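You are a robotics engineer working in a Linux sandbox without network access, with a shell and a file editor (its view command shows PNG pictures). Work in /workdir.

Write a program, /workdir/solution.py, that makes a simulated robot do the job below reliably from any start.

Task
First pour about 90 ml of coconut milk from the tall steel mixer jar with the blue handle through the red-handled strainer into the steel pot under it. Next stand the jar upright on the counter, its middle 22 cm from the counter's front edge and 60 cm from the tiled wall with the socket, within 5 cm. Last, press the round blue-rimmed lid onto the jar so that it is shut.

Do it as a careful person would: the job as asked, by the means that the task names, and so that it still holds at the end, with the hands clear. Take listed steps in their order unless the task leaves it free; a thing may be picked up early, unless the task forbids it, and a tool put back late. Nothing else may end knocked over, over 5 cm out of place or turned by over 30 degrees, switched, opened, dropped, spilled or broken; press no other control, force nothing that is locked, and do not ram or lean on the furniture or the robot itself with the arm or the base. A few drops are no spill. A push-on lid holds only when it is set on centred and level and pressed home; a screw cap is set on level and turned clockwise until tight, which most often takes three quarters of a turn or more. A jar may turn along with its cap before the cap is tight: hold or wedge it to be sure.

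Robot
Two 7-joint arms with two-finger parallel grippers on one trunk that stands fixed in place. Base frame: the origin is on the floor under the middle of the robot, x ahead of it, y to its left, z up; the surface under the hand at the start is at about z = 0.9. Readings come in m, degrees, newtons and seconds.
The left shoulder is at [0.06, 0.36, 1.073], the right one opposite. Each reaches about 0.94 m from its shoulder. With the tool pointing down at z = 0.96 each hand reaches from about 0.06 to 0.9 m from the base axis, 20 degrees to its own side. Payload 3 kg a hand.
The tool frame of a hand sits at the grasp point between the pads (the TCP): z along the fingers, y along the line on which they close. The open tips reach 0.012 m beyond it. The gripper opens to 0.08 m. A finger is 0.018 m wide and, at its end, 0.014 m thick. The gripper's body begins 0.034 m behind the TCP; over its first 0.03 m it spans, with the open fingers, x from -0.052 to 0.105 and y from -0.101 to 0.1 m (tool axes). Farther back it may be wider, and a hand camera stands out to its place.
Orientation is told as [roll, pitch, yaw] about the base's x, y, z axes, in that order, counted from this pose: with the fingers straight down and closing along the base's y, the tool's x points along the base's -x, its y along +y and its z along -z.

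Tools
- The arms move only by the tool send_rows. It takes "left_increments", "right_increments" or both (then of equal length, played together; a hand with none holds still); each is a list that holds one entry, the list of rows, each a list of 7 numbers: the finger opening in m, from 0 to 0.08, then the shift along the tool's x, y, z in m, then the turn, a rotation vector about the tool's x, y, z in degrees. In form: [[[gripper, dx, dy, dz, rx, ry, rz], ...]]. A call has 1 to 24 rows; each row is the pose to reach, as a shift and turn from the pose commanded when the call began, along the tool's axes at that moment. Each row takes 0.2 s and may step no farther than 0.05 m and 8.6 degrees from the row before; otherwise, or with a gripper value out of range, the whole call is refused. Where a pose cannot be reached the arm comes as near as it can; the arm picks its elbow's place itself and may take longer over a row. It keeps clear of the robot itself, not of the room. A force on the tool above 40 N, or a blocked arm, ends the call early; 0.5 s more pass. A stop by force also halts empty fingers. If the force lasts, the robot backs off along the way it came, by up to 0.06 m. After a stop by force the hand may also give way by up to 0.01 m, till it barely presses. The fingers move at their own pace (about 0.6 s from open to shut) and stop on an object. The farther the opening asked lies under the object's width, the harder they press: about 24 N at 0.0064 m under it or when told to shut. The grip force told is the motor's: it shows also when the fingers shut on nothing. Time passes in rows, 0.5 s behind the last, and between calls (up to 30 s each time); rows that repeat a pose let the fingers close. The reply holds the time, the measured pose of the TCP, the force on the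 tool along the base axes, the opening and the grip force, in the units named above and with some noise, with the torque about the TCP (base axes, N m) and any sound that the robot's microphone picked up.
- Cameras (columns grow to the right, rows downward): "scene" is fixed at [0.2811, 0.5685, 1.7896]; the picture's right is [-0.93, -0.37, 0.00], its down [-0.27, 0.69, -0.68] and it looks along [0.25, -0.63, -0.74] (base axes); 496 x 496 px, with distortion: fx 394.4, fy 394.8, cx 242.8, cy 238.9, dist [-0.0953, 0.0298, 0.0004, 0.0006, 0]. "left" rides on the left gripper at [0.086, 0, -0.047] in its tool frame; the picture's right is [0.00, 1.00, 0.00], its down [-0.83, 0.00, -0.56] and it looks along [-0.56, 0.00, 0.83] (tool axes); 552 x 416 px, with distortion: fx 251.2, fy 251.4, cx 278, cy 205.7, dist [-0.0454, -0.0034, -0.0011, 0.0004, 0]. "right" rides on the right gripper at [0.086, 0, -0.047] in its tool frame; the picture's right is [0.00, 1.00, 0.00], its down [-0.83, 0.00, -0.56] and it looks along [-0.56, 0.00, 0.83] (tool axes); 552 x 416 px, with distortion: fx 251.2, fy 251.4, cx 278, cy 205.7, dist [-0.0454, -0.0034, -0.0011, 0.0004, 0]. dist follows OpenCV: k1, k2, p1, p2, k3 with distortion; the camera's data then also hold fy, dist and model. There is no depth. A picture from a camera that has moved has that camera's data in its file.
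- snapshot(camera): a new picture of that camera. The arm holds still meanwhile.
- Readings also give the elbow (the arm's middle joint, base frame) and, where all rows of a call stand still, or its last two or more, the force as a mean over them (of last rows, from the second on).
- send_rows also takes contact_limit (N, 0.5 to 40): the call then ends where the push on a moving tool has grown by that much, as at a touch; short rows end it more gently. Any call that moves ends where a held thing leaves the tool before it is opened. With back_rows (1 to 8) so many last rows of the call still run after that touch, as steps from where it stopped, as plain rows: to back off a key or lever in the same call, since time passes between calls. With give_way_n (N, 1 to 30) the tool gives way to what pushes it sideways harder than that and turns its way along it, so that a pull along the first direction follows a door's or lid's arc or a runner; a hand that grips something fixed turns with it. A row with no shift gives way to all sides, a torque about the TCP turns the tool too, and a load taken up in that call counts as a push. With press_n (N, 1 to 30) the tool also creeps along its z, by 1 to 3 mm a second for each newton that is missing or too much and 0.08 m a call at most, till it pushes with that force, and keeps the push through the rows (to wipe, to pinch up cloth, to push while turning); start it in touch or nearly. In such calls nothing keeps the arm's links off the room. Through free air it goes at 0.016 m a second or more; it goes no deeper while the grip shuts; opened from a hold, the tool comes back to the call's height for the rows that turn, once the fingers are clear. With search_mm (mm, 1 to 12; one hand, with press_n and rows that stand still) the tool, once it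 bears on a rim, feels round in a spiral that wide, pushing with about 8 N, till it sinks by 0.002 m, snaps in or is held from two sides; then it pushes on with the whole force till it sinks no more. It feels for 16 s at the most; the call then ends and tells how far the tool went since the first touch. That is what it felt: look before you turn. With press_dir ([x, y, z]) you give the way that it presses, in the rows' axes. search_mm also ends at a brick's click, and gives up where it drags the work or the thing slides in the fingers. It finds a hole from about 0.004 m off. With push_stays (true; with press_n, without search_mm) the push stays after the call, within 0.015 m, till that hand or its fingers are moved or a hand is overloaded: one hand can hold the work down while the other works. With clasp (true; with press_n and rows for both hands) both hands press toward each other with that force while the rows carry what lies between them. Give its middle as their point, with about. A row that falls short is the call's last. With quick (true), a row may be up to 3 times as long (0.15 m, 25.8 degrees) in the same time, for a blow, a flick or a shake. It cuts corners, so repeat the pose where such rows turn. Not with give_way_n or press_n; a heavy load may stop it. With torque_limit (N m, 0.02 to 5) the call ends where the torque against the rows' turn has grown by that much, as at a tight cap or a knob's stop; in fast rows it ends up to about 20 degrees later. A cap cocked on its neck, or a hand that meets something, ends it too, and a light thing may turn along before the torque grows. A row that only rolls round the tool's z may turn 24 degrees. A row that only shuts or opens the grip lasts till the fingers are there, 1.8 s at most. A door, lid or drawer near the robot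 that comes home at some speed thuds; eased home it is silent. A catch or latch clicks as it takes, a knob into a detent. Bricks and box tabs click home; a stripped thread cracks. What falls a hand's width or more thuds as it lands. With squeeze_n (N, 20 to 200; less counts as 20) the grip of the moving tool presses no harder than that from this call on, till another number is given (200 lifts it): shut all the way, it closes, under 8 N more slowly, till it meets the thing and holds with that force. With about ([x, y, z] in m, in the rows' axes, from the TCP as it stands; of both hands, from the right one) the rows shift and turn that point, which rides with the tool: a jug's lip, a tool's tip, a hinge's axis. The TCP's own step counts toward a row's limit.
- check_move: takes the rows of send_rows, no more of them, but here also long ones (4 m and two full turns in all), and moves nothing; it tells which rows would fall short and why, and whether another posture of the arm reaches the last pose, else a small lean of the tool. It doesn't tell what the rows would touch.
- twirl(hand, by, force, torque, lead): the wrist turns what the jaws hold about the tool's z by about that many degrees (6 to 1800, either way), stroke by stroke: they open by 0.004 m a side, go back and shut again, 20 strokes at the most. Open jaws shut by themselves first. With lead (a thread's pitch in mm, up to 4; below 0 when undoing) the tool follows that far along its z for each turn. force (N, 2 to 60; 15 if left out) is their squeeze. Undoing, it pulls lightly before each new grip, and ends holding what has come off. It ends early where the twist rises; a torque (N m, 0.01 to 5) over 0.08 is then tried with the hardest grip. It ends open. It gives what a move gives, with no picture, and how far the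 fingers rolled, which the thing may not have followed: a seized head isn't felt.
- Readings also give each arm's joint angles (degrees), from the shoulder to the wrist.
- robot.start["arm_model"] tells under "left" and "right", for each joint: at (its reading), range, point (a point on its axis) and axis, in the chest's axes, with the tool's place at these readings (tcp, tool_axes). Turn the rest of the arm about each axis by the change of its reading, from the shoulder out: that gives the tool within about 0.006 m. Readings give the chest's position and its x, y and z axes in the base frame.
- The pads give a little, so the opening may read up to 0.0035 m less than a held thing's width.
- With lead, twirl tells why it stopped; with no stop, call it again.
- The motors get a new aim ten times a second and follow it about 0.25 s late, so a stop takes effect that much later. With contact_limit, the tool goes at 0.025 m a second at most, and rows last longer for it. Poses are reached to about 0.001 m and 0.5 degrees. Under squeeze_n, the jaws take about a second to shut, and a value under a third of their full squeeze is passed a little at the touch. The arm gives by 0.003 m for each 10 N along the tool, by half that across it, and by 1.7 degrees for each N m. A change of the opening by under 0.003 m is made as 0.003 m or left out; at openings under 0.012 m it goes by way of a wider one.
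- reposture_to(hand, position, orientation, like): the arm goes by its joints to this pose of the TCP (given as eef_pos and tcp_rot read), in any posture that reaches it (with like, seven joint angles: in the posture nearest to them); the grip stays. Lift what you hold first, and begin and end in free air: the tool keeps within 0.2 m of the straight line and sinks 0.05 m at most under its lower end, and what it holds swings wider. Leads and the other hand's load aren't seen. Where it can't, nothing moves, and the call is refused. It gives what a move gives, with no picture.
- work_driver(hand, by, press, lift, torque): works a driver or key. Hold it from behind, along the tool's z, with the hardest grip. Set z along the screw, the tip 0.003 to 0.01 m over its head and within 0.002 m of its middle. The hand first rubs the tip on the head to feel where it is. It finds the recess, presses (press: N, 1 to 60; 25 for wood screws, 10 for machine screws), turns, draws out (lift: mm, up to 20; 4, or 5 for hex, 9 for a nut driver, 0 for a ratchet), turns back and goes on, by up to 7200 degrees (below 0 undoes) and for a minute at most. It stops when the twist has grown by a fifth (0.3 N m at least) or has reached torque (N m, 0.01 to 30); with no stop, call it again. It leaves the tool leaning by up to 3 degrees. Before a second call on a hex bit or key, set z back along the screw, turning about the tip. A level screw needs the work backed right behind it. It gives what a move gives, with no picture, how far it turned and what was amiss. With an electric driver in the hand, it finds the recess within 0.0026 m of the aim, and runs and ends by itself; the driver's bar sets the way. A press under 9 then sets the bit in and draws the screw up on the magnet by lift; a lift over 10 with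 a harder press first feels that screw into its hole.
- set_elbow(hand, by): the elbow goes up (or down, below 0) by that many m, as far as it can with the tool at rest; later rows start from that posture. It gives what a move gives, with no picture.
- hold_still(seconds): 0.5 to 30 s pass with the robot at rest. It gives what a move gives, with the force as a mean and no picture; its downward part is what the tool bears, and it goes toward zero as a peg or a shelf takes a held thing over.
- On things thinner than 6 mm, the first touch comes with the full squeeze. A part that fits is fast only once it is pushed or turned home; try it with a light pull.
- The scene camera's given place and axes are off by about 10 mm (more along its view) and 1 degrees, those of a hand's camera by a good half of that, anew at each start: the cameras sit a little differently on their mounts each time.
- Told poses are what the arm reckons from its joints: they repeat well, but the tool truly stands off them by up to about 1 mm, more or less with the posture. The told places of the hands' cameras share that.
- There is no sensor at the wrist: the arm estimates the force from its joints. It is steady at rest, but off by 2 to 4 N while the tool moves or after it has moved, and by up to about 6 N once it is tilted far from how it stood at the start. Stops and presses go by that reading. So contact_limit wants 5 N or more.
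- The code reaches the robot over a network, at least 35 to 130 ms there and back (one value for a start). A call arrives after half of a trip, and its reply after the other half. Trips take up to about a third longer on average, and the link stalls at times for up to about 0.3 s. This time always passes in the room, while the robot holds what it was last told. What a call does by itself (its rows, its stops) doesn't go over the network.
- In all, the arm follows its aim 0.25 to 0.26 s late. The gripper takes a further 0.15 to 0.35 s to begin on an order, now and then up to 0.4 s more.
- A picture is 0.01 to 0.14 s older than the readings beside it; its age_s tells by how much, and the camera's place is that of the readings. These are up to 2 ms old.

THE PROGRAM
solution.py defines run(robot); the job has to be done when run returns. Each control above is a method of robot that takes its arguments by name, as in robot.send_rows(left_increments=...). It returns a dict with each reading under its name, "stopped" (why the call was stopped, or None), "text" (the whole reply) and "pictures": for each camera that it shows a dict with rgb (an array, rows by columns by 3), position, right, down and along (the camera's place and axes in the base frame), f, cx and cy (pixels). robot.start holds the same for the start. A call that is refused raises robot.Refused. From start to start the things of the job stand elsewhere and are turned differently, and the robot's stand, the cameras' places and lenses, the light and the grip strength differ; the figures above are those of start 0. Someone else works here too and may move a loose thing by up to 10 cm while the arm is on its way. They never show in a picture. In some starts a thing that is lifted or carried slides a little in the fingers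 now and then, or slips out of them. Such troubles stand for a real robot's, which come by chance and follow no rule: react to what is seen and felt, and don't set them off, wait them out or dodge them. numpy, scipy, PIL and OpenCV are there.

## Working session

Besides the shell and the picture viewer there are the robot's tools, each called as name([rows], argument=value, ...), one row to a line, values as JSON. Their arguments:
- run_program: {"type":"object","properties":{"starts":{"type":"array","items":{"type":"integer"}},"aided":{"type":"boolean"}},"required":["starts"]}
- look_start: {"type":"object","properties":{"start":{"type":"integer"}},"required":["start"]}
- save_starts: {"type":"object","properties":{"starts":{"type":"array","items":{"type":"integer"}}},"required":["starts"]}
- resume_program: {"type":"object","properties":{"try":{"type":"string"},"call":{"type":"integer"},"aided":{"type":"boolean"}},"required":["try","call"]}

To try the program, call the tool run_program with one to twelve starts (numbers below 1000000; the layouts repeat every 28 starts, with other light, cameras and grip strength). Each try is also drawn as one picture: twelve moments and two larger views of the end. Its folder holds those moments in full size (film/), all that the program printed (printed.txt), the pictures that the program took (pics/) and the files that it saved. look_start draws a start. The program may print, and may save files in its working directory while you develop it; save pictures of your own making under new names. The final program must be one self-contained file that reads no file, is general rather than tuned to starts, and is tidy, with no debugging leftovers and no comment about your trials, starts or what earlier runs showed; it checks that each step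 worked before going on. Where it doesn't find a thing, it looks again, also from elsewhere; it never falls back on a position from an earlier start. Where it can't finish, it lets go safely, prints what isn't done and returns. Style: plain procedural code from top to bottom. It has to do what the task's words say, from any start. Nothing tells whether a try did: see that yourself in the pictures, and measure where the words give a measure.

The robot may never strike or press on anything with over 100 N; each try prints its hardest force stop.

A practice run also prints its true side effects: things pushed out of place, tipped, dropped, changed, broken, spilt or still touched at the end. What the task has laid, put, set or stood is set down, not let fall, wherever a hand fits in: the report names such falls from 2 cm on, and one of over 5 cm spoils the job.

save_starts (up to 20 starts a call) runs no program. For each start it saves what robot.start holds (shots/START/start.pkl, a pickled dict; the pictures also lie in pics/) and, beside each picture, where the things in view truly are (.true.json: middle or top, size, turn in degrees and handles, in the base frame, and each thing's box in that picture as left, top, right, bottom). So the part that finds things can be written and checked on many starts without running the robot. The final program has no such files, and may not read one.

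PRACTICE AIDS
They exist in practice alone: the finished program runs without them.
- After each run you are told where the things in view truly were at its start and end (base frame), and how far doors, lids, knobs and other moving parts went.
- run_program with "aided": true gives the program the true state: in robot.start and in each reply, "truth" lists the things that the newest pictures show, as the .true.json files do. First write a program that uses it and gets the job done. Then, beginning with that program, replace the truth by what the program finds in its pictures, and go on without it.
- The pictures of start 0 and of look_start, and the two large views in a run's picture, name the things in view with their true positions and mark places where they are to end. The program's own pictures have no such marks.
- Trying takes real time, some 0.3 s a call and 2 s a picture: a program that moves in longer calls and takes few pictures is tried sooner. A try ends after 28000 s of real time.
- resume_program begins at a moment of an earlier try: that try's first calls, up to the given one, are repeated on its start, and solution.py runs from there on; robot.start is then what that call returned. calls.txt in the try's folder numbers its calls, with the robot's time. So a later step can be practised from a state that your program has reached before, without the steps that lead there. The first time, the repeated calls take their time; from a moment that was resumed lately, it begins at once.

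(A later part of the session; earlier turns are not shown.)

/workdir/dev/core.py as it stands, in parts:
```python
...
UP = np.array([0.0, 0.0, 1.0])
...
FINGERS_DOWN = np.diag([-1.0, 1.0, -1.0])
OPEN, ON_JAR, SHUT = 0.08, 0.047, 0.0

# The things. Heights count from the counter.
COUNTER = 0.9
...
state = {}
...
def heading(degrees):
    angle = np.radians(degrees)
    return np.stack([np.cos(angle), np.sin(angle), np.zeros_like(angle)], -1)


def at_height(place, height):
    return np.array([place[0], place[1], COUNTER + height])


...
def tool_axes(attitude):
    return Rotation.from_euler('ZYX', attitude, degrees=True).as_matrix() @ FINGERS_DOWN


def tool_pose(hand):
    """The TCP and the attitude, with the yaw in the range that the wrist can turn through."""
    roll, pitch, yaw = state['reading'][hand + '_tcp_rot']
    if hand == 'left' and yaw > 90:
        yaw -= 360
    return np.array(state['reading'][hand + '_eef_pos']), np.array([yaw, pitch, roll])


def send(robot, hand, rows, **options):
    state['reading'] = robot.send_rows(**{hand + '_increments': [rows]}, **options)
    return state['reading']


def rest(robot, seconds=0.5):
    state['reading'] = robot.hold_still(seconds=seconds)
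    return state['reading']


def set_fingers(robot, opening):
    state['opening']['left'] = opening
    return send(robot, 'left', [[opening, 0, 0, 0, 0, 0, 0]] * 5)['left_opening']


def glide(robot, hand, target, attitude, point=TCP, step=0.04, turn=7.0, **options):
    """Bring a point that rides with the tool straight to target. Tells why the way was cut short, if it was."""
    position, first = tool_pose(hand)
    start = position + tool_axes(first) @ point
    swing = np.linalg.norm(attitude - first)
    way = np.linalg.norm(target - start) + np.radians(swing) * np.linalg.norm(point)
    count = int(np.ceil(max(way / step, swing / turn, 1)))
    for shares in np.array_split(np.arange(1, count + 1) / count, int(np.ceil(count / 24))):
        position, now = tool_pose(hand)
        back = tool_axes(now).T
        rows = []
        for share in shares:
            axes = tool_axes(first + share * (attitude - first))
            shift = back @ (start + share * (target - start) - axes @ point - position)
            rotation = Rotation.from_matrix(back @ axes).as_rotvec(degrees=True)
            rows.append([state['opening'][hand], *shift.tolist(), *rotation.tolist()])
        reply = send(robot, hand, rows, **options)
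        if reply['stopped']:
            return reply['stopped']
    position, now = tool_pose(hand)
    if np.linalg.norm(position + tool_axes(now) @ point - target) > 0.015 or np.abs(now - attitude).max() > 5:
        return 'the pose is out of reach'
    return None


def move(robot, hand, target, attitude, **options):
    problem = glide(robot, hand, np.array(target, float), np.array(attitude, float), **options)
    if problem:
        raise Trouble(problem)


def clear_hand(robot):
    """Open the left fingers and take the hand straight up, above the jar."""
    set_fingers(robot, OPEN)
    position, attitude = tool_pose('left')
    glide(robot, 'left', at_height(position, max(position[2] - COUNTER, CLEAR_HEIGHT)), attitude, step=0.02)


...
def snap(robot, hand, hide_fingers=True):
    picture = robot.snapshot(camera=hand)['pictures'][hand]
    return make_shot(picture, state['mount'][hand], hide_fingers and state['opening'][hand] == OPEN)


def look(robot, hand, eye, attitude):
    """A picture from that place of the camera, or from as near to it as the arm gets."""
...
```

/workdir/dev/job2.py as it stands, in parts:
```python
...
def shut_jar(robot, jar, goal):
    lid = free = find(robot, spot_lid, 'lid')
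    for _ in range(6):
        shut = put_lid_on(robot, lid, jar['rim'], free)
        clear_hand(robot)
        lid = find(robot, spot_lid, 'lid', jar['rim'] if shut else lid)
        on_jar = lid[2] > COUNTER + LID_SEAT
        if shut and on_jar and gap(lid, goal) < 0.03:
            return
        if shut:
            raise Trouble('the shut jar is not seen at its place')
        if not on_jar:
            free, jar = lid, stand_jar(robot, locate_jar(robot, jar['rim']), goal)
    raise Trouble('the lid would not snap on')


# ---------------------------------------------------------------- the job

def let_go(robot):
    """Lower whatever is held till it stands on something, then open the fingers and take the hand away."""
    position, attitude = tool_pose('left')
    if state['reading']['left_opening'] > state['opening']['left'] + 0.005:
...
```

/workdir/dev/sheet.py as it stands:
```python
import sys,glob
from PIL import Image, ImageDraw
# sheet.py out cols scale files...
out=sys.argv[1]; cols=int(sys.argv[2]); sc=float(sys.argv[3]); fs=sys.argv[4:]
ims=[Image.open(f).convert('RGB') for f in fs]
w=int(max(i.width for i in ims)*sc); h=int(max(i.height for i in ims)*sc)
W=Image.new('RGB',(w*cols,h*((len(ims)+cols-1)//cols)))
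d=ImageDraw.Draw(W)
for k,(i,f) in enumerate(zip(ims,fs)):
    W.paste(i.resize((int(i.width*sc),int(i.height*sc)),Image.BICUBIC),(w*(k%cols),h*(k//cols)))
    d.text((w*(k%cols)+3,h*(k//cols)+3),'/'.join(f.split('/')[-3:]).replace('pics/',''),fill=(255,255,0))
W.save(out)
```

```bash
cd /workdir; cat > dev/x5.py <<'EOF'


CYCLES, ASIDE, TILT = 24, 26, 0
def run(robot):
    state.update(reading=robot.start, opening={'left': OPEN, 'right': OPEN}, mount={'left': np.zeros(6), 'right': np.zeros(6)})
    rest(robot); clear_hand(robot)
    def truth():
        for cam in ('left', 'scene'):
            t = [t for t in robot.snapshot(camera=cam).get('truth', []) if t['name'] == 'mixer jar']
            if t: return t[0]
    def axis(t): return at_height(np.array(t['centre']) - 0.025 * heading(float(t['yaw'])), 0)
    t = truth(); home, hb = axis(t), t['yaw']
    out, fresh = [], True
    for k in range(CYCLES):
        b = t['yaw'] + ASIDE; a = np.array([b - 90, 0, -4.7]); g = at_height(axis(t), 0.184) + 0.0697 * heading(float(b))
        state['opening']['left'] = 0.03
        if fresh: move(robot, 'left', g + 0.05 * UP + 0.004 * heading(float(b)), a, step=0.03)
        if glide(robot, 'left', g, a, step=0.015, contact_limit=10): out.append('blocked'); break
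        state['opening']['left'] = 0.0; send(robot, 'left', [[0.0, 0, 0, 0, 0, 0, 0]] * 2)
        line = ''
        if k == 0: print(state['reading']['left_opening'], state['reading']['left_finger_force'])
        stop = glide(robot, 'left', g + 0.03 * UP, a, step=0.005) or glide(robot, 'left', g + 0.12 * UP, a, step=0.025)
        z = tool_pose('left')[0][2] - g[2]
        n = truth()
        if stop or n['foot_top_z'][0] < 0.92:
            rest(robot, 1.5); n = truth()
            d = axis(n) - axis(t)
            line = 'OUT@%.0f tilt %s moved %.0f %.0f' % (1000 * z, n['tilt'], 1000 * d @ heading(float(b)), 1000 * d @ heading(b + 90.0))
            out.append(line); fresh = True
            if n['tilt'] > 5: break
            clear_hand(robot); t = n; continue
        out.append('%s/%.0f/%.1f' % (n['tilt'], 1000 * (n['centre'][2] - 1.128), 1000 * state['reading']['left_opening']))
        back = home - axis(t)
        glide(robot, 'left', g + back + (1.128 - n['centre'][2] + 0.02) * UP, a, step=0.03)
        glide(robot, 'left', g + back + (1.128 - n['centre'][2] - 0.008) * UP, a, step=0.005, contact_limit=12)
        state['opening']['left'] = 0.03; send(robot, 'left', [[0.03, 0, 0, 0, 0, 0, 0]] * 2)
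        t = truth(); fresh = False
    print(', '.join(out))
EOF
cat dev/core.py dev/job.py dev/job2.py dev/x5.py > solution.py
```

```text
(no output)
```

resume_program(try="023_start112", call=45, aided=true)

```text
start 112: the program ran to its end; ended at 124 s after 48 calls; force stops 0; side effects: jar tipped; spilled 135 ml or g; something was spilt; picture: runs/038_start112/film.png
truly, at the start (base frame, m): mixer jar middle [0.411, -0.024, 1.008], turned -84.0 degrees; steel pot middle [0.813, 0.161, 0.95], turned -90.0 degrees; black granite counter top [0.7, 0.1, 0.9], turned -90.0 degrees; steel tumbler middle [0.644, -0.287, 0.953], turned -90.0 degrees; mixer speed dial middle [0.824, -0.156, 0.989], turned to -0.0 degrees (shut 0.0, open 105.0); mixer coupler middle [0.928, -0.202, 1.084], turned to -0.0 degrees (shut 0.0, open 360.0); chilli paste bowl middle [0.535, 0.297, 0.918], turned -90.0 degrees; mixer jar lid middle [0.36, 0.2, 0.925], turned -90.0 degrees
truly, at the end (base frame, m): mixer jar middle [0.556, -0.124, 0.955], turned -126.0 degrees; steel pot middle [0.813, 0.161, 0.95], turned -90.0 degrees; black granite counter top [0.7, 0.1, 0.9], turned -90.0 degrees; socket switch middle [0.482, -0.68, 1.109], turned to 8.0 degrees (shut -8.0, open 8.0); peeled garlic clove middle [0.51, -0.428, 0.908]; mixer plug middle [0.56, -0.673, 1.11], turned 180.0 degrees; garlic bowl middle [0.52, -0.43, 0.912], turned -90.0 degrees; peeled garlic clove middle [0.53, -0.431, 0.908]; steel tumbler middle [0.644, -0.287, 0.953], turned -90.0 degrees; mixer jar lid middle [0.36, 0.2, 0.925], turned -90.0 degrees; strainer middle [0.747, 0.106, 0.976], turned -139.0 degrees; mixer speed dial middle [0.824, -0.156, 0.989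], turned to -0.0 degrees (shut 0.0, open 105.0)
truly, parts that move: mixer speed dial turns from 0 (shut) to 105 (open) degrees: -0 at the start, -0 to -0 on the way, -0 at the end; mixer coupler turns from 0 (shut) to 360 (open) degrees: -0 at the start, -0 to -0 on the way, -0 at the end; socket switch turns from -8 (shut) to 8 (open) degrees: 8 at the start, 8 to 8 on the way, 8 at the end
0.0049 25.1
1/-1/5.0, 1/0/5.0, 1/-2/5.0, 1/-22/5.0, OUT@119 tilt 86 moved 173 81
```

```bash
cd /workdir; tail -3 runs/037_start112/calls.txt; cat > dev/x4.py <<'EOF'


def run(robot):
    state.update(reading=robot.start, opening={'left': OPEN, 'right': OPEN}, mount={'left': np.zeros(6), 'right': np.zeros(6)})
    rest(robot)
    r = robot.snapshot(camera='left'); print([t for t in r['truth'] if t['name'] == 'mixer jar'])
    robot.snapshot(camera='scene')
    b = -83.0; c = np.array([0.41, 0.0, 0.9])
    for out, h, yaw, pitch in ((0.15, 0.45, b + 90, 24), (0.15, 0.45, b, 24), (0.2, 0.42, b - 90, 24)):
        look(robot, 'left', at_height(c + out * heading(b), h), (yaw, pitch, 0))
EOF
cat dev/core.py dev/job.py dev/job2.py dev/x4.py > solution.py
```

```text
77 105.8 s send_rows
78 107.1 s hold_still
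79 107.2 s snapshot
```

resume_program(try="037_start112", call=79, aided=true)

```text
start 112: the program crashed; ended at 112 s after 5 calls; force stops 0; side effects: jar tipped; spilled 136 ml or g; something was spilt; picture: runs/039_start112/film.png
truly, at the start (base frame, m): mixer jar middle [0.411, -0.024, 1.008], turned -84.0 degrees; steel pot middle [0.813, 0.161, 0.95], turned -90.0 degrees; black granite counter top [0.7, 0.1, 0.9], turned -90.0 degrees; steel tumbler middle [0.644, -0.287, 0.953], turned -90.0 degrees; mixer speed dial middle [0.824, -0.156, 0.989], turned to -0.0 degrees (shut 0.0, open 105.0); mixer coupler middle [0.928, -0.202, 1.084], turned to -0.0 degrees (shut 0.0, open 360.0); chilli paste bowl middle [0.535, 0.297, 0.918], turned -90.0 degrees; mixer jar lid middle [0.36, 0.2, 0.925], turned -90.0 degrees
truly, at the end (base frame, m): mixer jar middle [0.543, -0.139, 0.955], turned -136.0 degrees; steel pot middle [0.813, 0.161, 0.95], turned -90.0 degrees; black granite counter top [0.7, 0.1, 0.9], turned -90.0 degrees; socket switch middle [0.482, -0.68, 1.109], turned to 8.0 degrees (shut -8.0, open 8.0); peeled garlic clove middle [0.51, -0.428, 0.908]; mixer plug middle [0.56, -0.673, 1.11], turned 180.0 degrees; garlic bowl middle [0.52, -0.43, 0.912], turned -90.0 degrees; peeled garlic clove middle [0.53, -0.431, 0.908]; steel tumbler middle [0.644, -0.287, 0.953], turned -90.0 degrees; mixer speed dial middle [0.824, -0.156, 0.989], turned to -0.0 degrees (shut 0.0, open 105.0)
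truly, parts that move: mixer speed dial turns from 0 (shut) to 105 (open) degrees: -0 at the start, -0 to -0 on the way, -0 at the end; mixer coupler turns from 0 (shut) to 360 (open) degrees: -0 at the start, -0 to -0 on the way, -0 at the end; socket switch turns from -8 (shut) to 8 (open) degrees: 8 at the start, 8 to 8 on the way, 8 at the end
[{'name': 'mixer jar', 'centre': [0.543, -0.139, 0.955], 'size': [0.194, 0.14, 0.215], 'yaw': -136.0, 'tilt': 86, 'foot_top_z': [0.847, 1.064], 'handles': [[0.506, -0.219, 0.924]]}]
Traceback (most recent call last):
  File "solution.py", line 825, in run
    look(robot, 'left', at_height(c + out * heading(b), h), (yaw, pitch, 0))
    ~~~~^^^^^^^^^^^^^^^^^^^^^^^^^^^^^^^^^^^^^^^^^^^^^^^^^^^^^^^^^^^^^^^^^^^^
  File "solution.py", line 161, in look
    glide(robot, hand, np.array(eye, float), np.array(attitude, float), HAND_CAMERA)
    ~~~~~^^^^^^^^^^^^^^^^^^^^^^^^^^^^^^^^^^^^^^^^^^^^^^^^^^^^^^^^^^^^^^^^^^^^^^^^^^^
  File "solution.py", line 116, in glide
    reply = send(robot, hand, rows, **options)
  File "solution.py", line 86, in send
    state['reading'] = robot.send_rows(**{hand + '_increments': [rows]}, **options)
                       ~~~~~~~~~~~~~~~^^^^^^^^^^^^^^^^^^^^^^^^^^^^^^^^^^^^^^^^^^^^^
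Refused: row 1 steps farther than a row can; nothing moved
```

```bash
cd /workdir; python dev/sheet.py /tmp/a.png 3 0.8 $(ls runs/039_start112/pics/*.png | tail -5)
```

```text
(no output)
```

View /tmp/a.png

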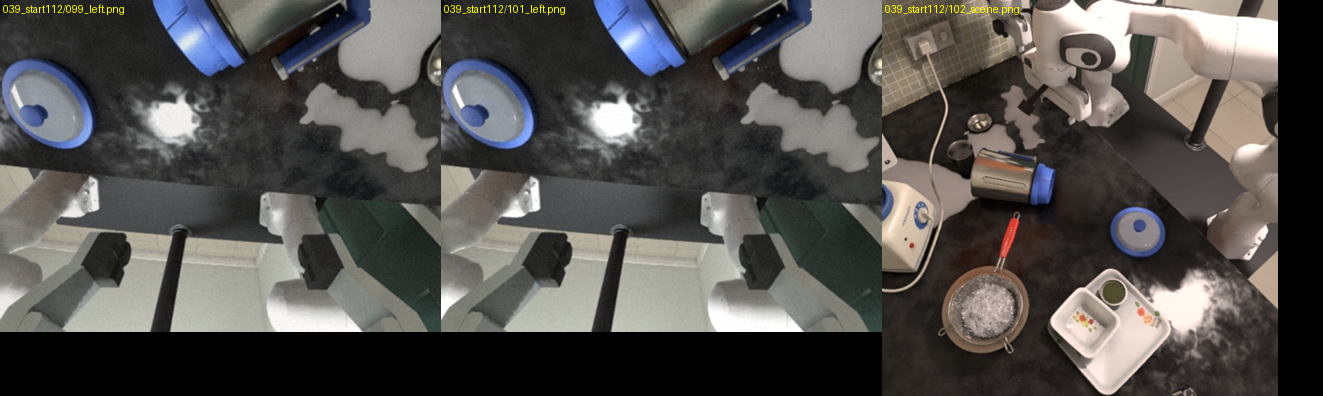

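```bash
cd /workdir; python - <<'EOF'
p='dev/core.py'; s=open(p).read()
a=s.index("    position, first = tool_pose(hand)\n    start = position"); b=s.index("    position, now = tool_pose(hand)\n    if np.linalg.norm(position + tool_axes(now)")
s=s[:a]+'''    for _ in range(6):
        position, first = tool_pose(hand)
        back = tool_axes(first).T
        start = position + back.T @ point
        swing = np.linalg.norm(attitude - first)
        way = np.linalg.norm(target - start) + np.radians(swing) * np.linalg.norm(point)
        count = int(np.ceil(max(way / step, swing / turn, 1)))
        rows = []
        for share in np.arange(1, count + 1)[:MOST_ROWS] / count:
            axes = tool_axes(first + share * (attitude - first))
            shift = back @ (start + share * (target - start) - axes @ point - position)
            rotation = Rotation.from_matrix(back @ axes).as_rotvec(degrees=True)
            rows.append([state['opening'][hand], *shift.tolist(), *rotation.tolist()])
        stopped = send(robot, hand, rows, **options)['stopped']
        if stopped:
            return stopped
        if count <= MOST_ROWS:
            break
'''+s[b:]
s=s.replace("OPEN, ON_JAR, SHUT = 0.08, 0.047, 0.0\n","OPEN, ON_JAR, SHUT = 0.08, 0.047, 0.0\nMOST_ROWS = 24\n")
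open(p,'w').write(s)
EOF
cat > dev/x4.py <<'EOF'


def run(robot):
    state.update(reading=robot.start, opening={'left': OPEN, 'right': OPEN}, mount={'left': np.zeros(6), 'right': np.zeros(6)})
    rest(robot)
    p, a = tool_pose('left')
    snap(robot, 'left')
    for opening in (0.08, 0.068):
        set_fingers(robot, opening)
        print(glide(robot, 'left', p - 0.06 * UP, a, step=0.003, contact_limit=6), tool_pose('left')[0] - p, state['reading']['left_contact_force'], state['reading']['left_wrist_torque'])
        snap(robot, 'left'); robot.snapshot(camera='scene')
        glide(robot, 'left', p, a)
    set_fingers(robot, 0.08)
    move(robot, 'right', (0.42, -0.4, 1.13), (0, 0, 0))
    look(robot, 'right', (0.2, -0.13, 1.15), (0, -50, 0))
EOF
cat dev/core.py dev/job.py dev/job2.py dev/x4.py > solution.py
```

```text
(no output)
```

resume_program(try="023_start112", call=45)

```text
start 112: the program ran to its end; ended at 80 s after 17 calls; force stops 0; side effects: none; picture: runs/040_start112/film.png
truly, at the start (base frame, m): mixer jar middle [0.411, -0.024, 1.008], turned -84.0 degrees; steel pot middle [0.813, 0.161, 0.95], turned -90.0 degrees; black granite counter top [0.7, 0.1, 0.9], turned -90.0 degrees; steel tumbler middle [0.644, -0.287, 0.953], turned -90.0 degrees; mixer speed dial middle [0.824, -0.156, 0.989], turned to -0.0 degrees (shut 0.0, open 105.0); mixer coupler middle [0.928, -0.202, 1.084], turned to -0.0 degrees (shut 0.0, open 360.0); chilli paste bowl middle [0.535, 0.297, 0.918], turned -90.0 degrees; mixer jar lid middle [0.36, 0.2, 0.925], turned -90.0 degrees
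truly, at the end (base frame, m): mixer jar middle [0.411, -0.024, 1.008], turned -84.0 degrees; steel pot middle [0.813, 0.161, 0.95], turned -90.0 degrees; black granite counter top [0.7, 0.1, 0.9], turned -90.0 degrees; steel tumbler middle [0.644, -0.287, 0.953], turned -90.0 degrees; mixer jar lid middle [0.36, 0.2, 0.925], turned -90.0 degrees; peeled garlic clove middle [0.51, -0.428, 0.908]; garlic bowl middle [0.52, -0.43, 0.912], turned -90.0 degrees; peeled garlic clove middle [0.53, -0.431, 0.908]; mixer speed dial middle [0.824, -0.156, 0.989], turned to -0.0 degrees (shut 0.0, open 105.0); strainer middle [0.747, 0.106, 0.976], turned -139.0 degrees; chilli paste bowl middle [0.535, 0.297, 0.918], turned -90.0 degrees
truly, parts that move: mixer speed dial turns from 0 (shut) to 105 (open) degrees: -0 at the start, -0 to -0 on the way, -0 at the end; mixer coupler turns from 0 (shut) to 360 (open) degrees: -0 at the start, -0 to -0 on the way, -0 at the end; socket switch turns from -8 (shut) to 8 (open) degrees: 8 at the start, 8 to 8 on the way, 8 at the end
stopped in row 3 (left hand): the force on the tool changed by as much as was asked; the commanded pose now lies on the row's line, as far along as the tool got [-1.e-04 -3.e-04 -2.e-03] [1.4, -1.1, 1.9] [0.24, 0.27, 0.13]
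stopped in row 3 (left hand): the force on the tool changed by as much as was asked; the commanded pose now lies on the row's line, as far along as the tool got [-0.001   0.0004 -0.0021] [1.4, -1.5, 1.0] [0.21, 0.32, 0.18]
```

```bash
cd /workdir; python dev/sheet.py /tmp/a.png 3 0.9 $(ls runs/040_start112/pics/*.png | tail -6)
```

```text
(no output)
```

View /tmp/a.png

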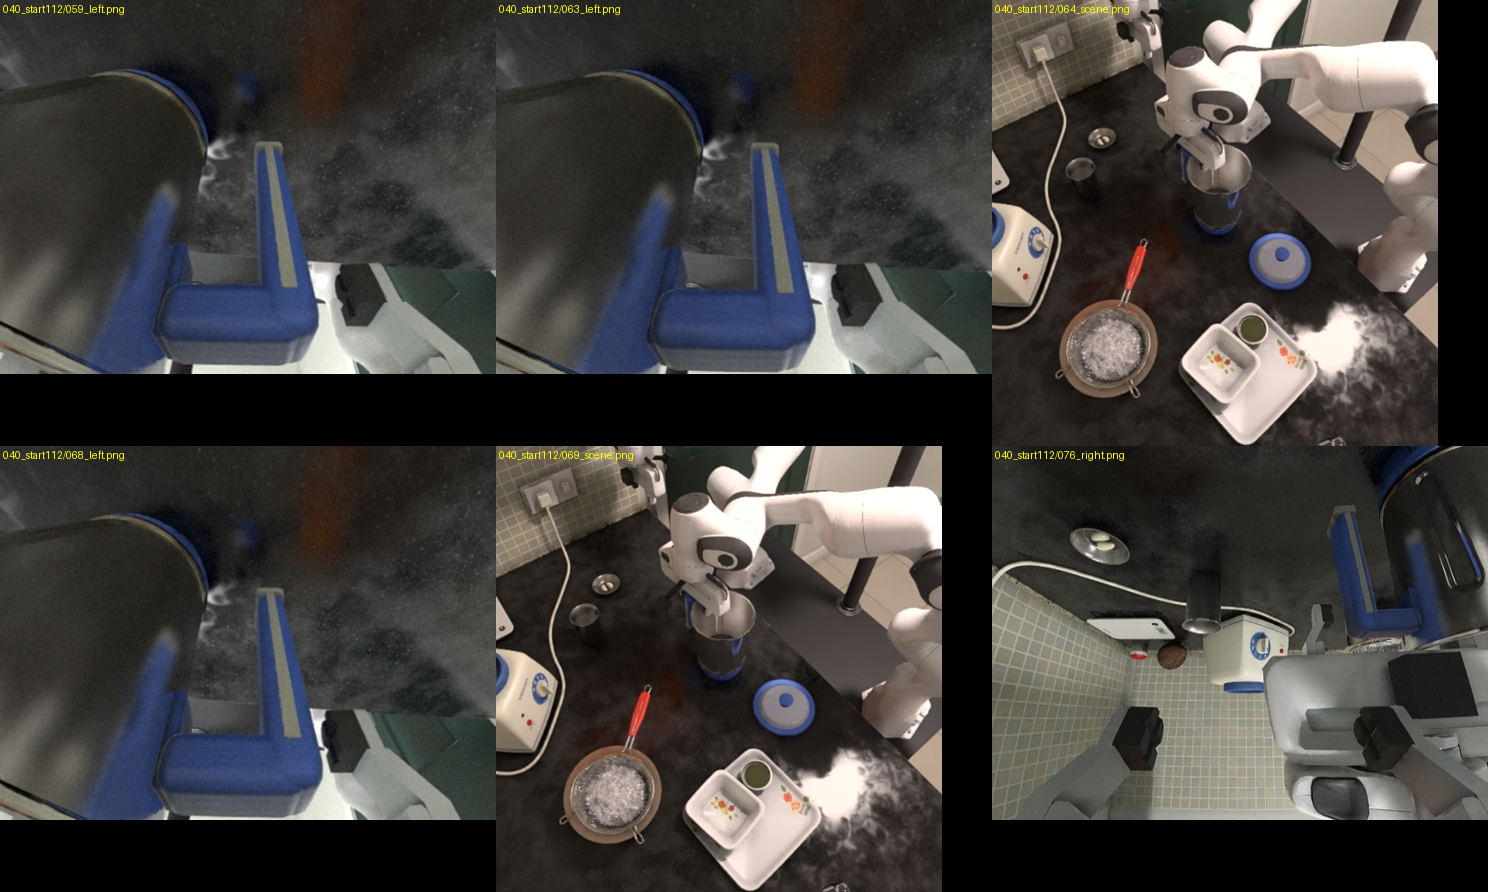

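```bash
cd /workdir && wc -l dev/core.py dev/job.py dev/job2.py && cat dev/core.py
```

```text
  298 dev/core.py
  217 dev/job.py
  302 dev/job2.py
  817 total
"""Strain coconut milk from the mixer jar into the pot, stand the jar on the counter and shut it.

The right hand only measures the wall and then keeps out of the way. The left hand does the work.
Lengths are in m, angles in degrees, volumes in ml, forces in N. A tool attitude is (yaw, pitch, roll).
"""
import itertools

import cv2
import numpy as np
from scipy import ndimage
from scipy.optimize import least_squares
from scipy.spatial.transform import Rotation

# The job.
POUR_ML = 90.0
FROM_EDGE, FROM_WALL = 0.22, 0.60
HANDLE_TURNED, HANDLE_AT_GOAL = -110.0, 40.0

# The robot.
UP = np.array([0.0, 0.0, 1.0])
TCP = np.zeros(3)
HAND_CAMERA = np.array([0.086, 0.0, -0.047])
LEFT_SHOULDER = np.array([0.06, 0.36, 1.073])
FINGERS_DOWN = np.diag([-1.0, 1.0, -1.0])
OPEN, ON_JAR, SHUT = 0.08, 0.047, 0.0
MOST_ROWS = 24

# The things. Heights count from the counter.
COUNTER = 0.9
RIM_RADIUS, RIM_BEAD, RIM_HEIGHT = 0.0729, 0.0015, 0.2135
JAR_FLOOR, JAR_HEIGHT, FLOOR_RADIUS, JAR_TAPER = 0.0453, 0.215, 0.0577, 0.082
JAR_WEIGHT, MILK_HEAD = 6.5, 0.6
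HANDLE_HEIGHT = 0.198
GRIP_RADIUS, GRIP_HEIGHT = 0.096, 0.183
SAFE_SLIDE, MOST_SLIDE = 0.008, 0.021
STRIPE_RADIUS, STRIPE_TOP, HANDLE_HALF_WIDTH = 0.1113, 0.186, 0.017
LIP, FOOT = (-0.073, JAR_HEIGHT), (0.0, 0.0)
POT_RADIUS, POT_HEIGHT = 0.1, 0.1
LID_RADIUS, LID_INNER_RADIUS, LID_RING_HEIGHT = 0.078, 0.061, 0.012
KNOB_HEIGHT, LID_SEAT = 0.044, 0.207
LID_ATTITUDE = np.array([-45.0, 0.0, 0.0])
CLEAR_HEIGHT = 0.3

state = {}


class Trouble(Exception):
    """A step did not work."""


class Slipped(Trouble):
    """What the hand carried is no longer in it."""


# ---------------------------------------------------------------- moving

def heading(degrees):
    angle = np.radians(degrees)
    return np.stack([np.cos(angle), np.sin(angle), np.zeros_like(angle)], -1)


def at_height(place, height):
    return np.array([place[0], place[1], COUNTER + height])


def bearing_of(direction):
    return np.degrees(np.arctan2(direction[1], direction[0]))


def gap(a, b):
    return np.hypot(a[0] - b[0], a[1] - b[1])


def tool_axes(attitude):
    return Rotation.from_euler('ZYX', attitude, degrees=True).as_matrix() @ FINGERS_DOWN


def tool_pose(hand):
    """The TCP and the attitude, with the yaw in the range that the wrist can turn through."""
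    roll, pitch, yaw = state['reading'][hand + '_tcp_rot']
    if hand == 'left' and yaw > 90:
        yaw -= 360
    return np.array(state['reading'][hand + '_eef_pos']), np.array([yaw, pitch, roll])


def send(robot, hand, rows, **options):
    state['reading'] = robot.send_rows(**{hand + '_increments': [rows]}, **options)
    return state['reading']


def rest(robot, seconds=0.5):
    state['reading'] = robot.hold_still(seconds=seconds)
    return state['reading']


def set_fingers(robot, opening):
    state['opening']['left'] = opening
    return send(robot, 'left', [[opening, 0, 0, 0, 0, 0, 0]] * 5)['left_opening']


def glide(robot, hand, target, attitude, point=TCP, step=0.04, turn=7.0, **options):
    """Bring a point that rides with the tool straight to target. Tells why the way was cut short, if it was."""
    for _ in range(6):
        position, first = tool_pose(hand)
        back = tool_axes(first).T
        start = position + back.T @ point
        swing = np.linalg.norm(attitude - first)
        way = np.linalg.norm(target - start) + np.radians(swing) * np.linalg.norm(point)
        count = int(np.ceil(max(way / step, swing / turn, 1)))
        rows = []
        for share in np.arange(1, count + 1)[:MOST_ROWS] / count:
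            axes = tool_axes(first + share * (attitude - first))
            shift = back @ (start + share * (target - start) - axes @ point - position)
            rotation = Rotation.from_matrix(back @ axes).as_rotvec(degrees=True)
            rows.append([state['opening'][hand], *shift.tolist(), *rotation.tolist()])
        stopped = send(robot, hand, rows, **options)['stopped']
        if stopped:
            return stopped
        if count <= MOST_ROWS:
            break
    position, now = tool_pose(hand)
    if np.linalg.norm(position + tool_axes(now) @ point - target) > 0.015 or np.abs(now - attitude).max() > 5:
        return 'the pose is out of reach'
    return None


def move(robot, hand, target, attitude, **options):
    problem = glide(robot, hand, np.array(target, float), np.array(attitude, float), **options)
    if problem:
        raise Trouble(problem)


def clear_hand(robot):
    """Open the left fingers and take the hand straight up, above the jar."""
    set_fingers(robot, OPEN)
    position, attitude = tool_pose('left')
    glide(robot, 'left', at_height(position, max(position[2] - COUNTER, CLEAR_HEIGHT)), attitude, step=0.02)


# ---------------------------------------------------------------- pictures

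def make_shot(picture, mount=(0.0,) * 6, hide_fingers=False):
    """A picture as layers of brightness, blueness and redness, with the camera's pose."""
    rgb = cv2.GaussianBlur(np.asarray(picture['rgb'], np.float32), (0, 0), 0.7) + 8
    rgb /= np.median(rgb / rgb.mean(2, keepdims=True), axis=(0, 1))
    if hide_fingers:
        rows, columns = np.indices(rgb.shape[:2])
        rgb[(rows > picture['cy'] + 65) & (np.abs(columns - picture['cx']) > 70)] = np.nan
    red, green, blue = np.moveaxis(rgb, 2, 0)
    total = red + green + blue
    return {'lens': picture, 'mount': mount, 'place': np.array(picture['position'], float),
            'axes': np.array([picture['right'], picture['down'], picture['along']], float).T,
            'light': np.log(total), 'blue': (2 * blue - red - green) / total, 'red': 2 * (red - green) / total}


def snap(robot, hand, hide_fingers=True):
    picture = robot.snapshot(camera=hand)['pictures'][hand]
    return make_shot(picture, state['mount'][hand], hide_fingers and state['opening'][hand] == OPEN)


def look(robot, hand, eye, attitude):
    """A picture from that place of the camera, or from as near to it as the arm gets."""
    glide(robot, hand, np.array(eye, float), np.array(attitude, float), HAND_CAMERA)
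    if state['reading']['stopped']:
        raise Trouble(state['reading']['stopped'])
    rest(robot)
    return snap(robot, hand)


def camera_pose(shot):
    """The camera's place and axes, corrected by how it sits on its mount (shift and rotation vector)."""
    shift, turn = shot['mount'][:3], Rotation.from_rotvec(shot['mount'][3:])
    return shot['place'] + shot['axes'] @ shift, shot['axes'] @ turn.as_matrix()


def sample(shot, layer, points):
    """The layer's values where the points of the room show in the picture; NaN where they don't."""
    place, axes = camera_pose(shot)
    x, y, depth = np.moveaxis((points - place) @ axes, -1, 0)
    x, y = x / np.maximum(depth, 1e-3), y / np.maximum(depth, 1e-3)
    lens = shot['lens']
    k1, k2, p1, p2, k3 = lens['dist']
    r2 = x * x + y * y
    bend = 1 + r2 * (k1 + r2 * (k2 + r2 * k3))
    column = lens['cx'] + lens['f'] * (x * bend + 2 * p1 * x * y + p2 * (r2 + 2 * x * x))
    row = lens['cy'] + lens['fy'] * (y * bend + 2 * p2 * x * y + p1 * (r2 + 2 * y * y))
    return ndimage.map_coordinates(shot[layer], [row, np.where(r2 < 2.6, column, -9)], order=1, cval=np.nan)


def ring_candidates(shot, layer, height, edges, least):
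    """Centres of level rings at that height, best first.

    An edge is (radius, sign): 1 if the layer falls outwards there, -1 if it rises."""
    step = 0.002
    grid = np.stack(np.meshgrid(np.arange(0.1, 1.2, step), np.arange(-0.6, 0.8, step), [COUNTER + height],
                                indexing='ij'), -1)[:, :, 0]
    slope = np.nan_to_num(np.gradient(ndimage.gaussian_filter(sample(shot, layer, grid), 1.0)))
    slope /= np.hypot(*slope) + 0.03
    offset = np.mgrid[-56:57, -56:57] * step
    distance = np.hypot(*offset) + 1e-9
    weight = 0
    for radius, sign in edges:
        band = np.exp(-0.5 * ((distance - radius) / 0.0025) ** 2)
        weight = weight - sign * band / band.sum() / len(edges)
    score = sum(cv2.filter2D(along, -1, weight * part / distance, borderType=cv2.BORDER_CONSTANT)
                for along, part in zip(slope, offset))
    peaks = np.nonzero((score == ndimage.maximum_filter(score, 21)) & (score > least))
    return grid[peaks][np.argsort(-score[peaks])]


def edge_rays(shot, layer, centre, radius, width, sign=1):
    """Camera rays to the steepest edge found within width of a level ring."""
    outwards = heading(np.arange(0.0, 360.0, 2.0))
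    radii, step = np.linspace(radius - width, radius + width, 61, retstep=True)
    values = sample(shot, layer, centre + radii[:, None] * outwards[:, None])
    fall = -sign * ndimage.gaussian_filter1d(np.exp(values), 0.0005 / step, axis=1, order=1, mode='nearest')
    fall[np.isnan(fall).any(1)] = 0
    best = np.clip(fall.argmax(1), 1, len(radii) - 2)
    before, peak, after = (fall[np.arange(len(fall)), best + k] for k in (-1, 0, 1))
    found = radii[best] + step * 0.5 * (before - after) / np.minimum(before - 2 * peak + after, -1e-9)
    clear = (peak > before) & (peak > after) & (peak > 0.25 * np.median(peak))
    place, axes = camera_pose(shot)
    return ((centre + found[:, None] * outwards - place) @ axes)[clear]


def ring_misses(shot, rays, centre, radius, bead=0.0):
    """By how much each ray misses the outline of a level ring that is rolled to a bead."""
    place, axes = camera_pose(shot)
    rays = rays @ axes.T
    slant = rays[:, :2] / rays[:, 2:]
    offset = place[:2] + slant * (centre[2] - place[2]) - centre[:2]
    distance = np.hypot(*offset.T)
    return distance - radius - bead * np.hypot(1, (slant * offset).sum(1) / distance)


def robust_fit(misses, guess, noise):
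    return least_squares(misses, guess, loss='cauchy', f_scale=noise, x_scale=0.001)


def fit_rim(shot, rim):
    """The centre of the jar's rim from one picture, and how many points of its outline fit."""
    for width in (0.012, 0.006, 0.003):
        rays = edge_rays(shot, 'light', rim, RIM_RADIUS + RIM_BEAD, width)
        if len(rays) < 30:
            return rim, 0
        fit = robust_fit(lambda guess: ring_misses(shot, rays, guess, RIM_RADIUS, RIM_BEAD), rim, width / 8)
        rim = fit.x
    return rim, np.sum(np.abs(fit.fun) < 0.001)


def handle_bearing(shots, layer, centre, inner, outer):
    """The direction in which a coloured level handle stands out from centre, and how clearly it shows."""
    angles = np.arange(0.0, 360.0, 0.5)
    points = centre + np.linspace(inner, outer, 8)[:, None, None] * heading(angles)
    colour = np.nan_to_num(np.fmin.reduce([sample(shot, layer, points) for shot in shots])).mean(0)
    broad = ndimage.uniform_filter1d(colour, 10, mode='wrap')
    best = ndimage.uniform_filter1d(colour, 36, mode='wrap').argmax()
    near = np.arange(best - 40, best + 41)
    weight = np.clip(2 * colour[near % len(angles)] / (broad.max() + 1e-9) - 0.5, 1e-9, 1)
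    return np.average(near, weights=weight) * 0.5, broad.max()


# ---------------------------------------------------------------- finding things

def spot_jar(shot):
    return [centre for centre in ring_candidates(shot, 'light', RIM_HEIGHT, [(RIM_RADIUS + RIM_BEAD, 1)], 0.4)
            if handle_bearing([shot], 'blue', at_height(centre, HANDLE_HEIGHT), 0.09, 0.115)[1] > 0.3]


def spot_pot(shot):
    return [centre for centre in ring_candidates(shot, 'light', POT_HEIGHT, [(POT_RADIUS, 1)], 0.4)
            if handle_bearing([shot], 'red', centre + 0.01 * UP, 0.14, 0.18)[1] > 0.5]


def spot_lid(shot):
    """The lid may lie on the counter or on the jar."""
    return [centre for base in (0.0, LID_SEAT) for centre in
            ring_candidates(shot, 'blue', base + LID_RING_HEIGHT, [(LID_RADIUS, 1), (LID_INNER_RADIUS, -1)], 0.26)]


def straight_edge(shot, origin, outwards, reach, half_length):
    """A straight border of the dark counter, sought outwards from origin: a point on it, its normal, its contrast."""
    along = np.linspace(-half_length, half_length, 80)

    def light(point, angle, offsets):
        line = point + along[:, None] * heading(angle + 90)
        return sample(shot, 'light', line + offsets[:, None, None] * heading(angle))

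    offsets, angles = np.arange(0.0, reach, 0.002), outwards + np.arange(-8.0, 8.1, 1.0)
    strips = np.array([light(origin, angle, offsets) for angle in angles])
    contrast = np.clip(np.nan_to_num(strips[:, 6:] - strips[:, :-6]), -0.9, 0.9).mean(2)
    which, where = np.unravel_index(contrast.argmax(), contrast.shape)
    point, angle = origin + offsets[where + 3] * heading(angles[which]), angles[which]
    offsets = np.arange(-0.016, 0.016, 0.0005)
    rise = np.nan_to_num(ndimage.gaussian_filter1d(light(point, angle, offsets), 3, axis=0, order=1, mode='nearest'))
    found, weight = offsets[rise.argmax(0)], rise.max(0) > 0.5 * np.median(rise.max(0))
    shift, slope = robust_fit(lambda line: weight * (line[0] + line[1] * along - found), np.zeros(2), 0.001).x
    return point + shift * heading(angle), heading(angle - np.degrees(slope)), contrast.max()
```

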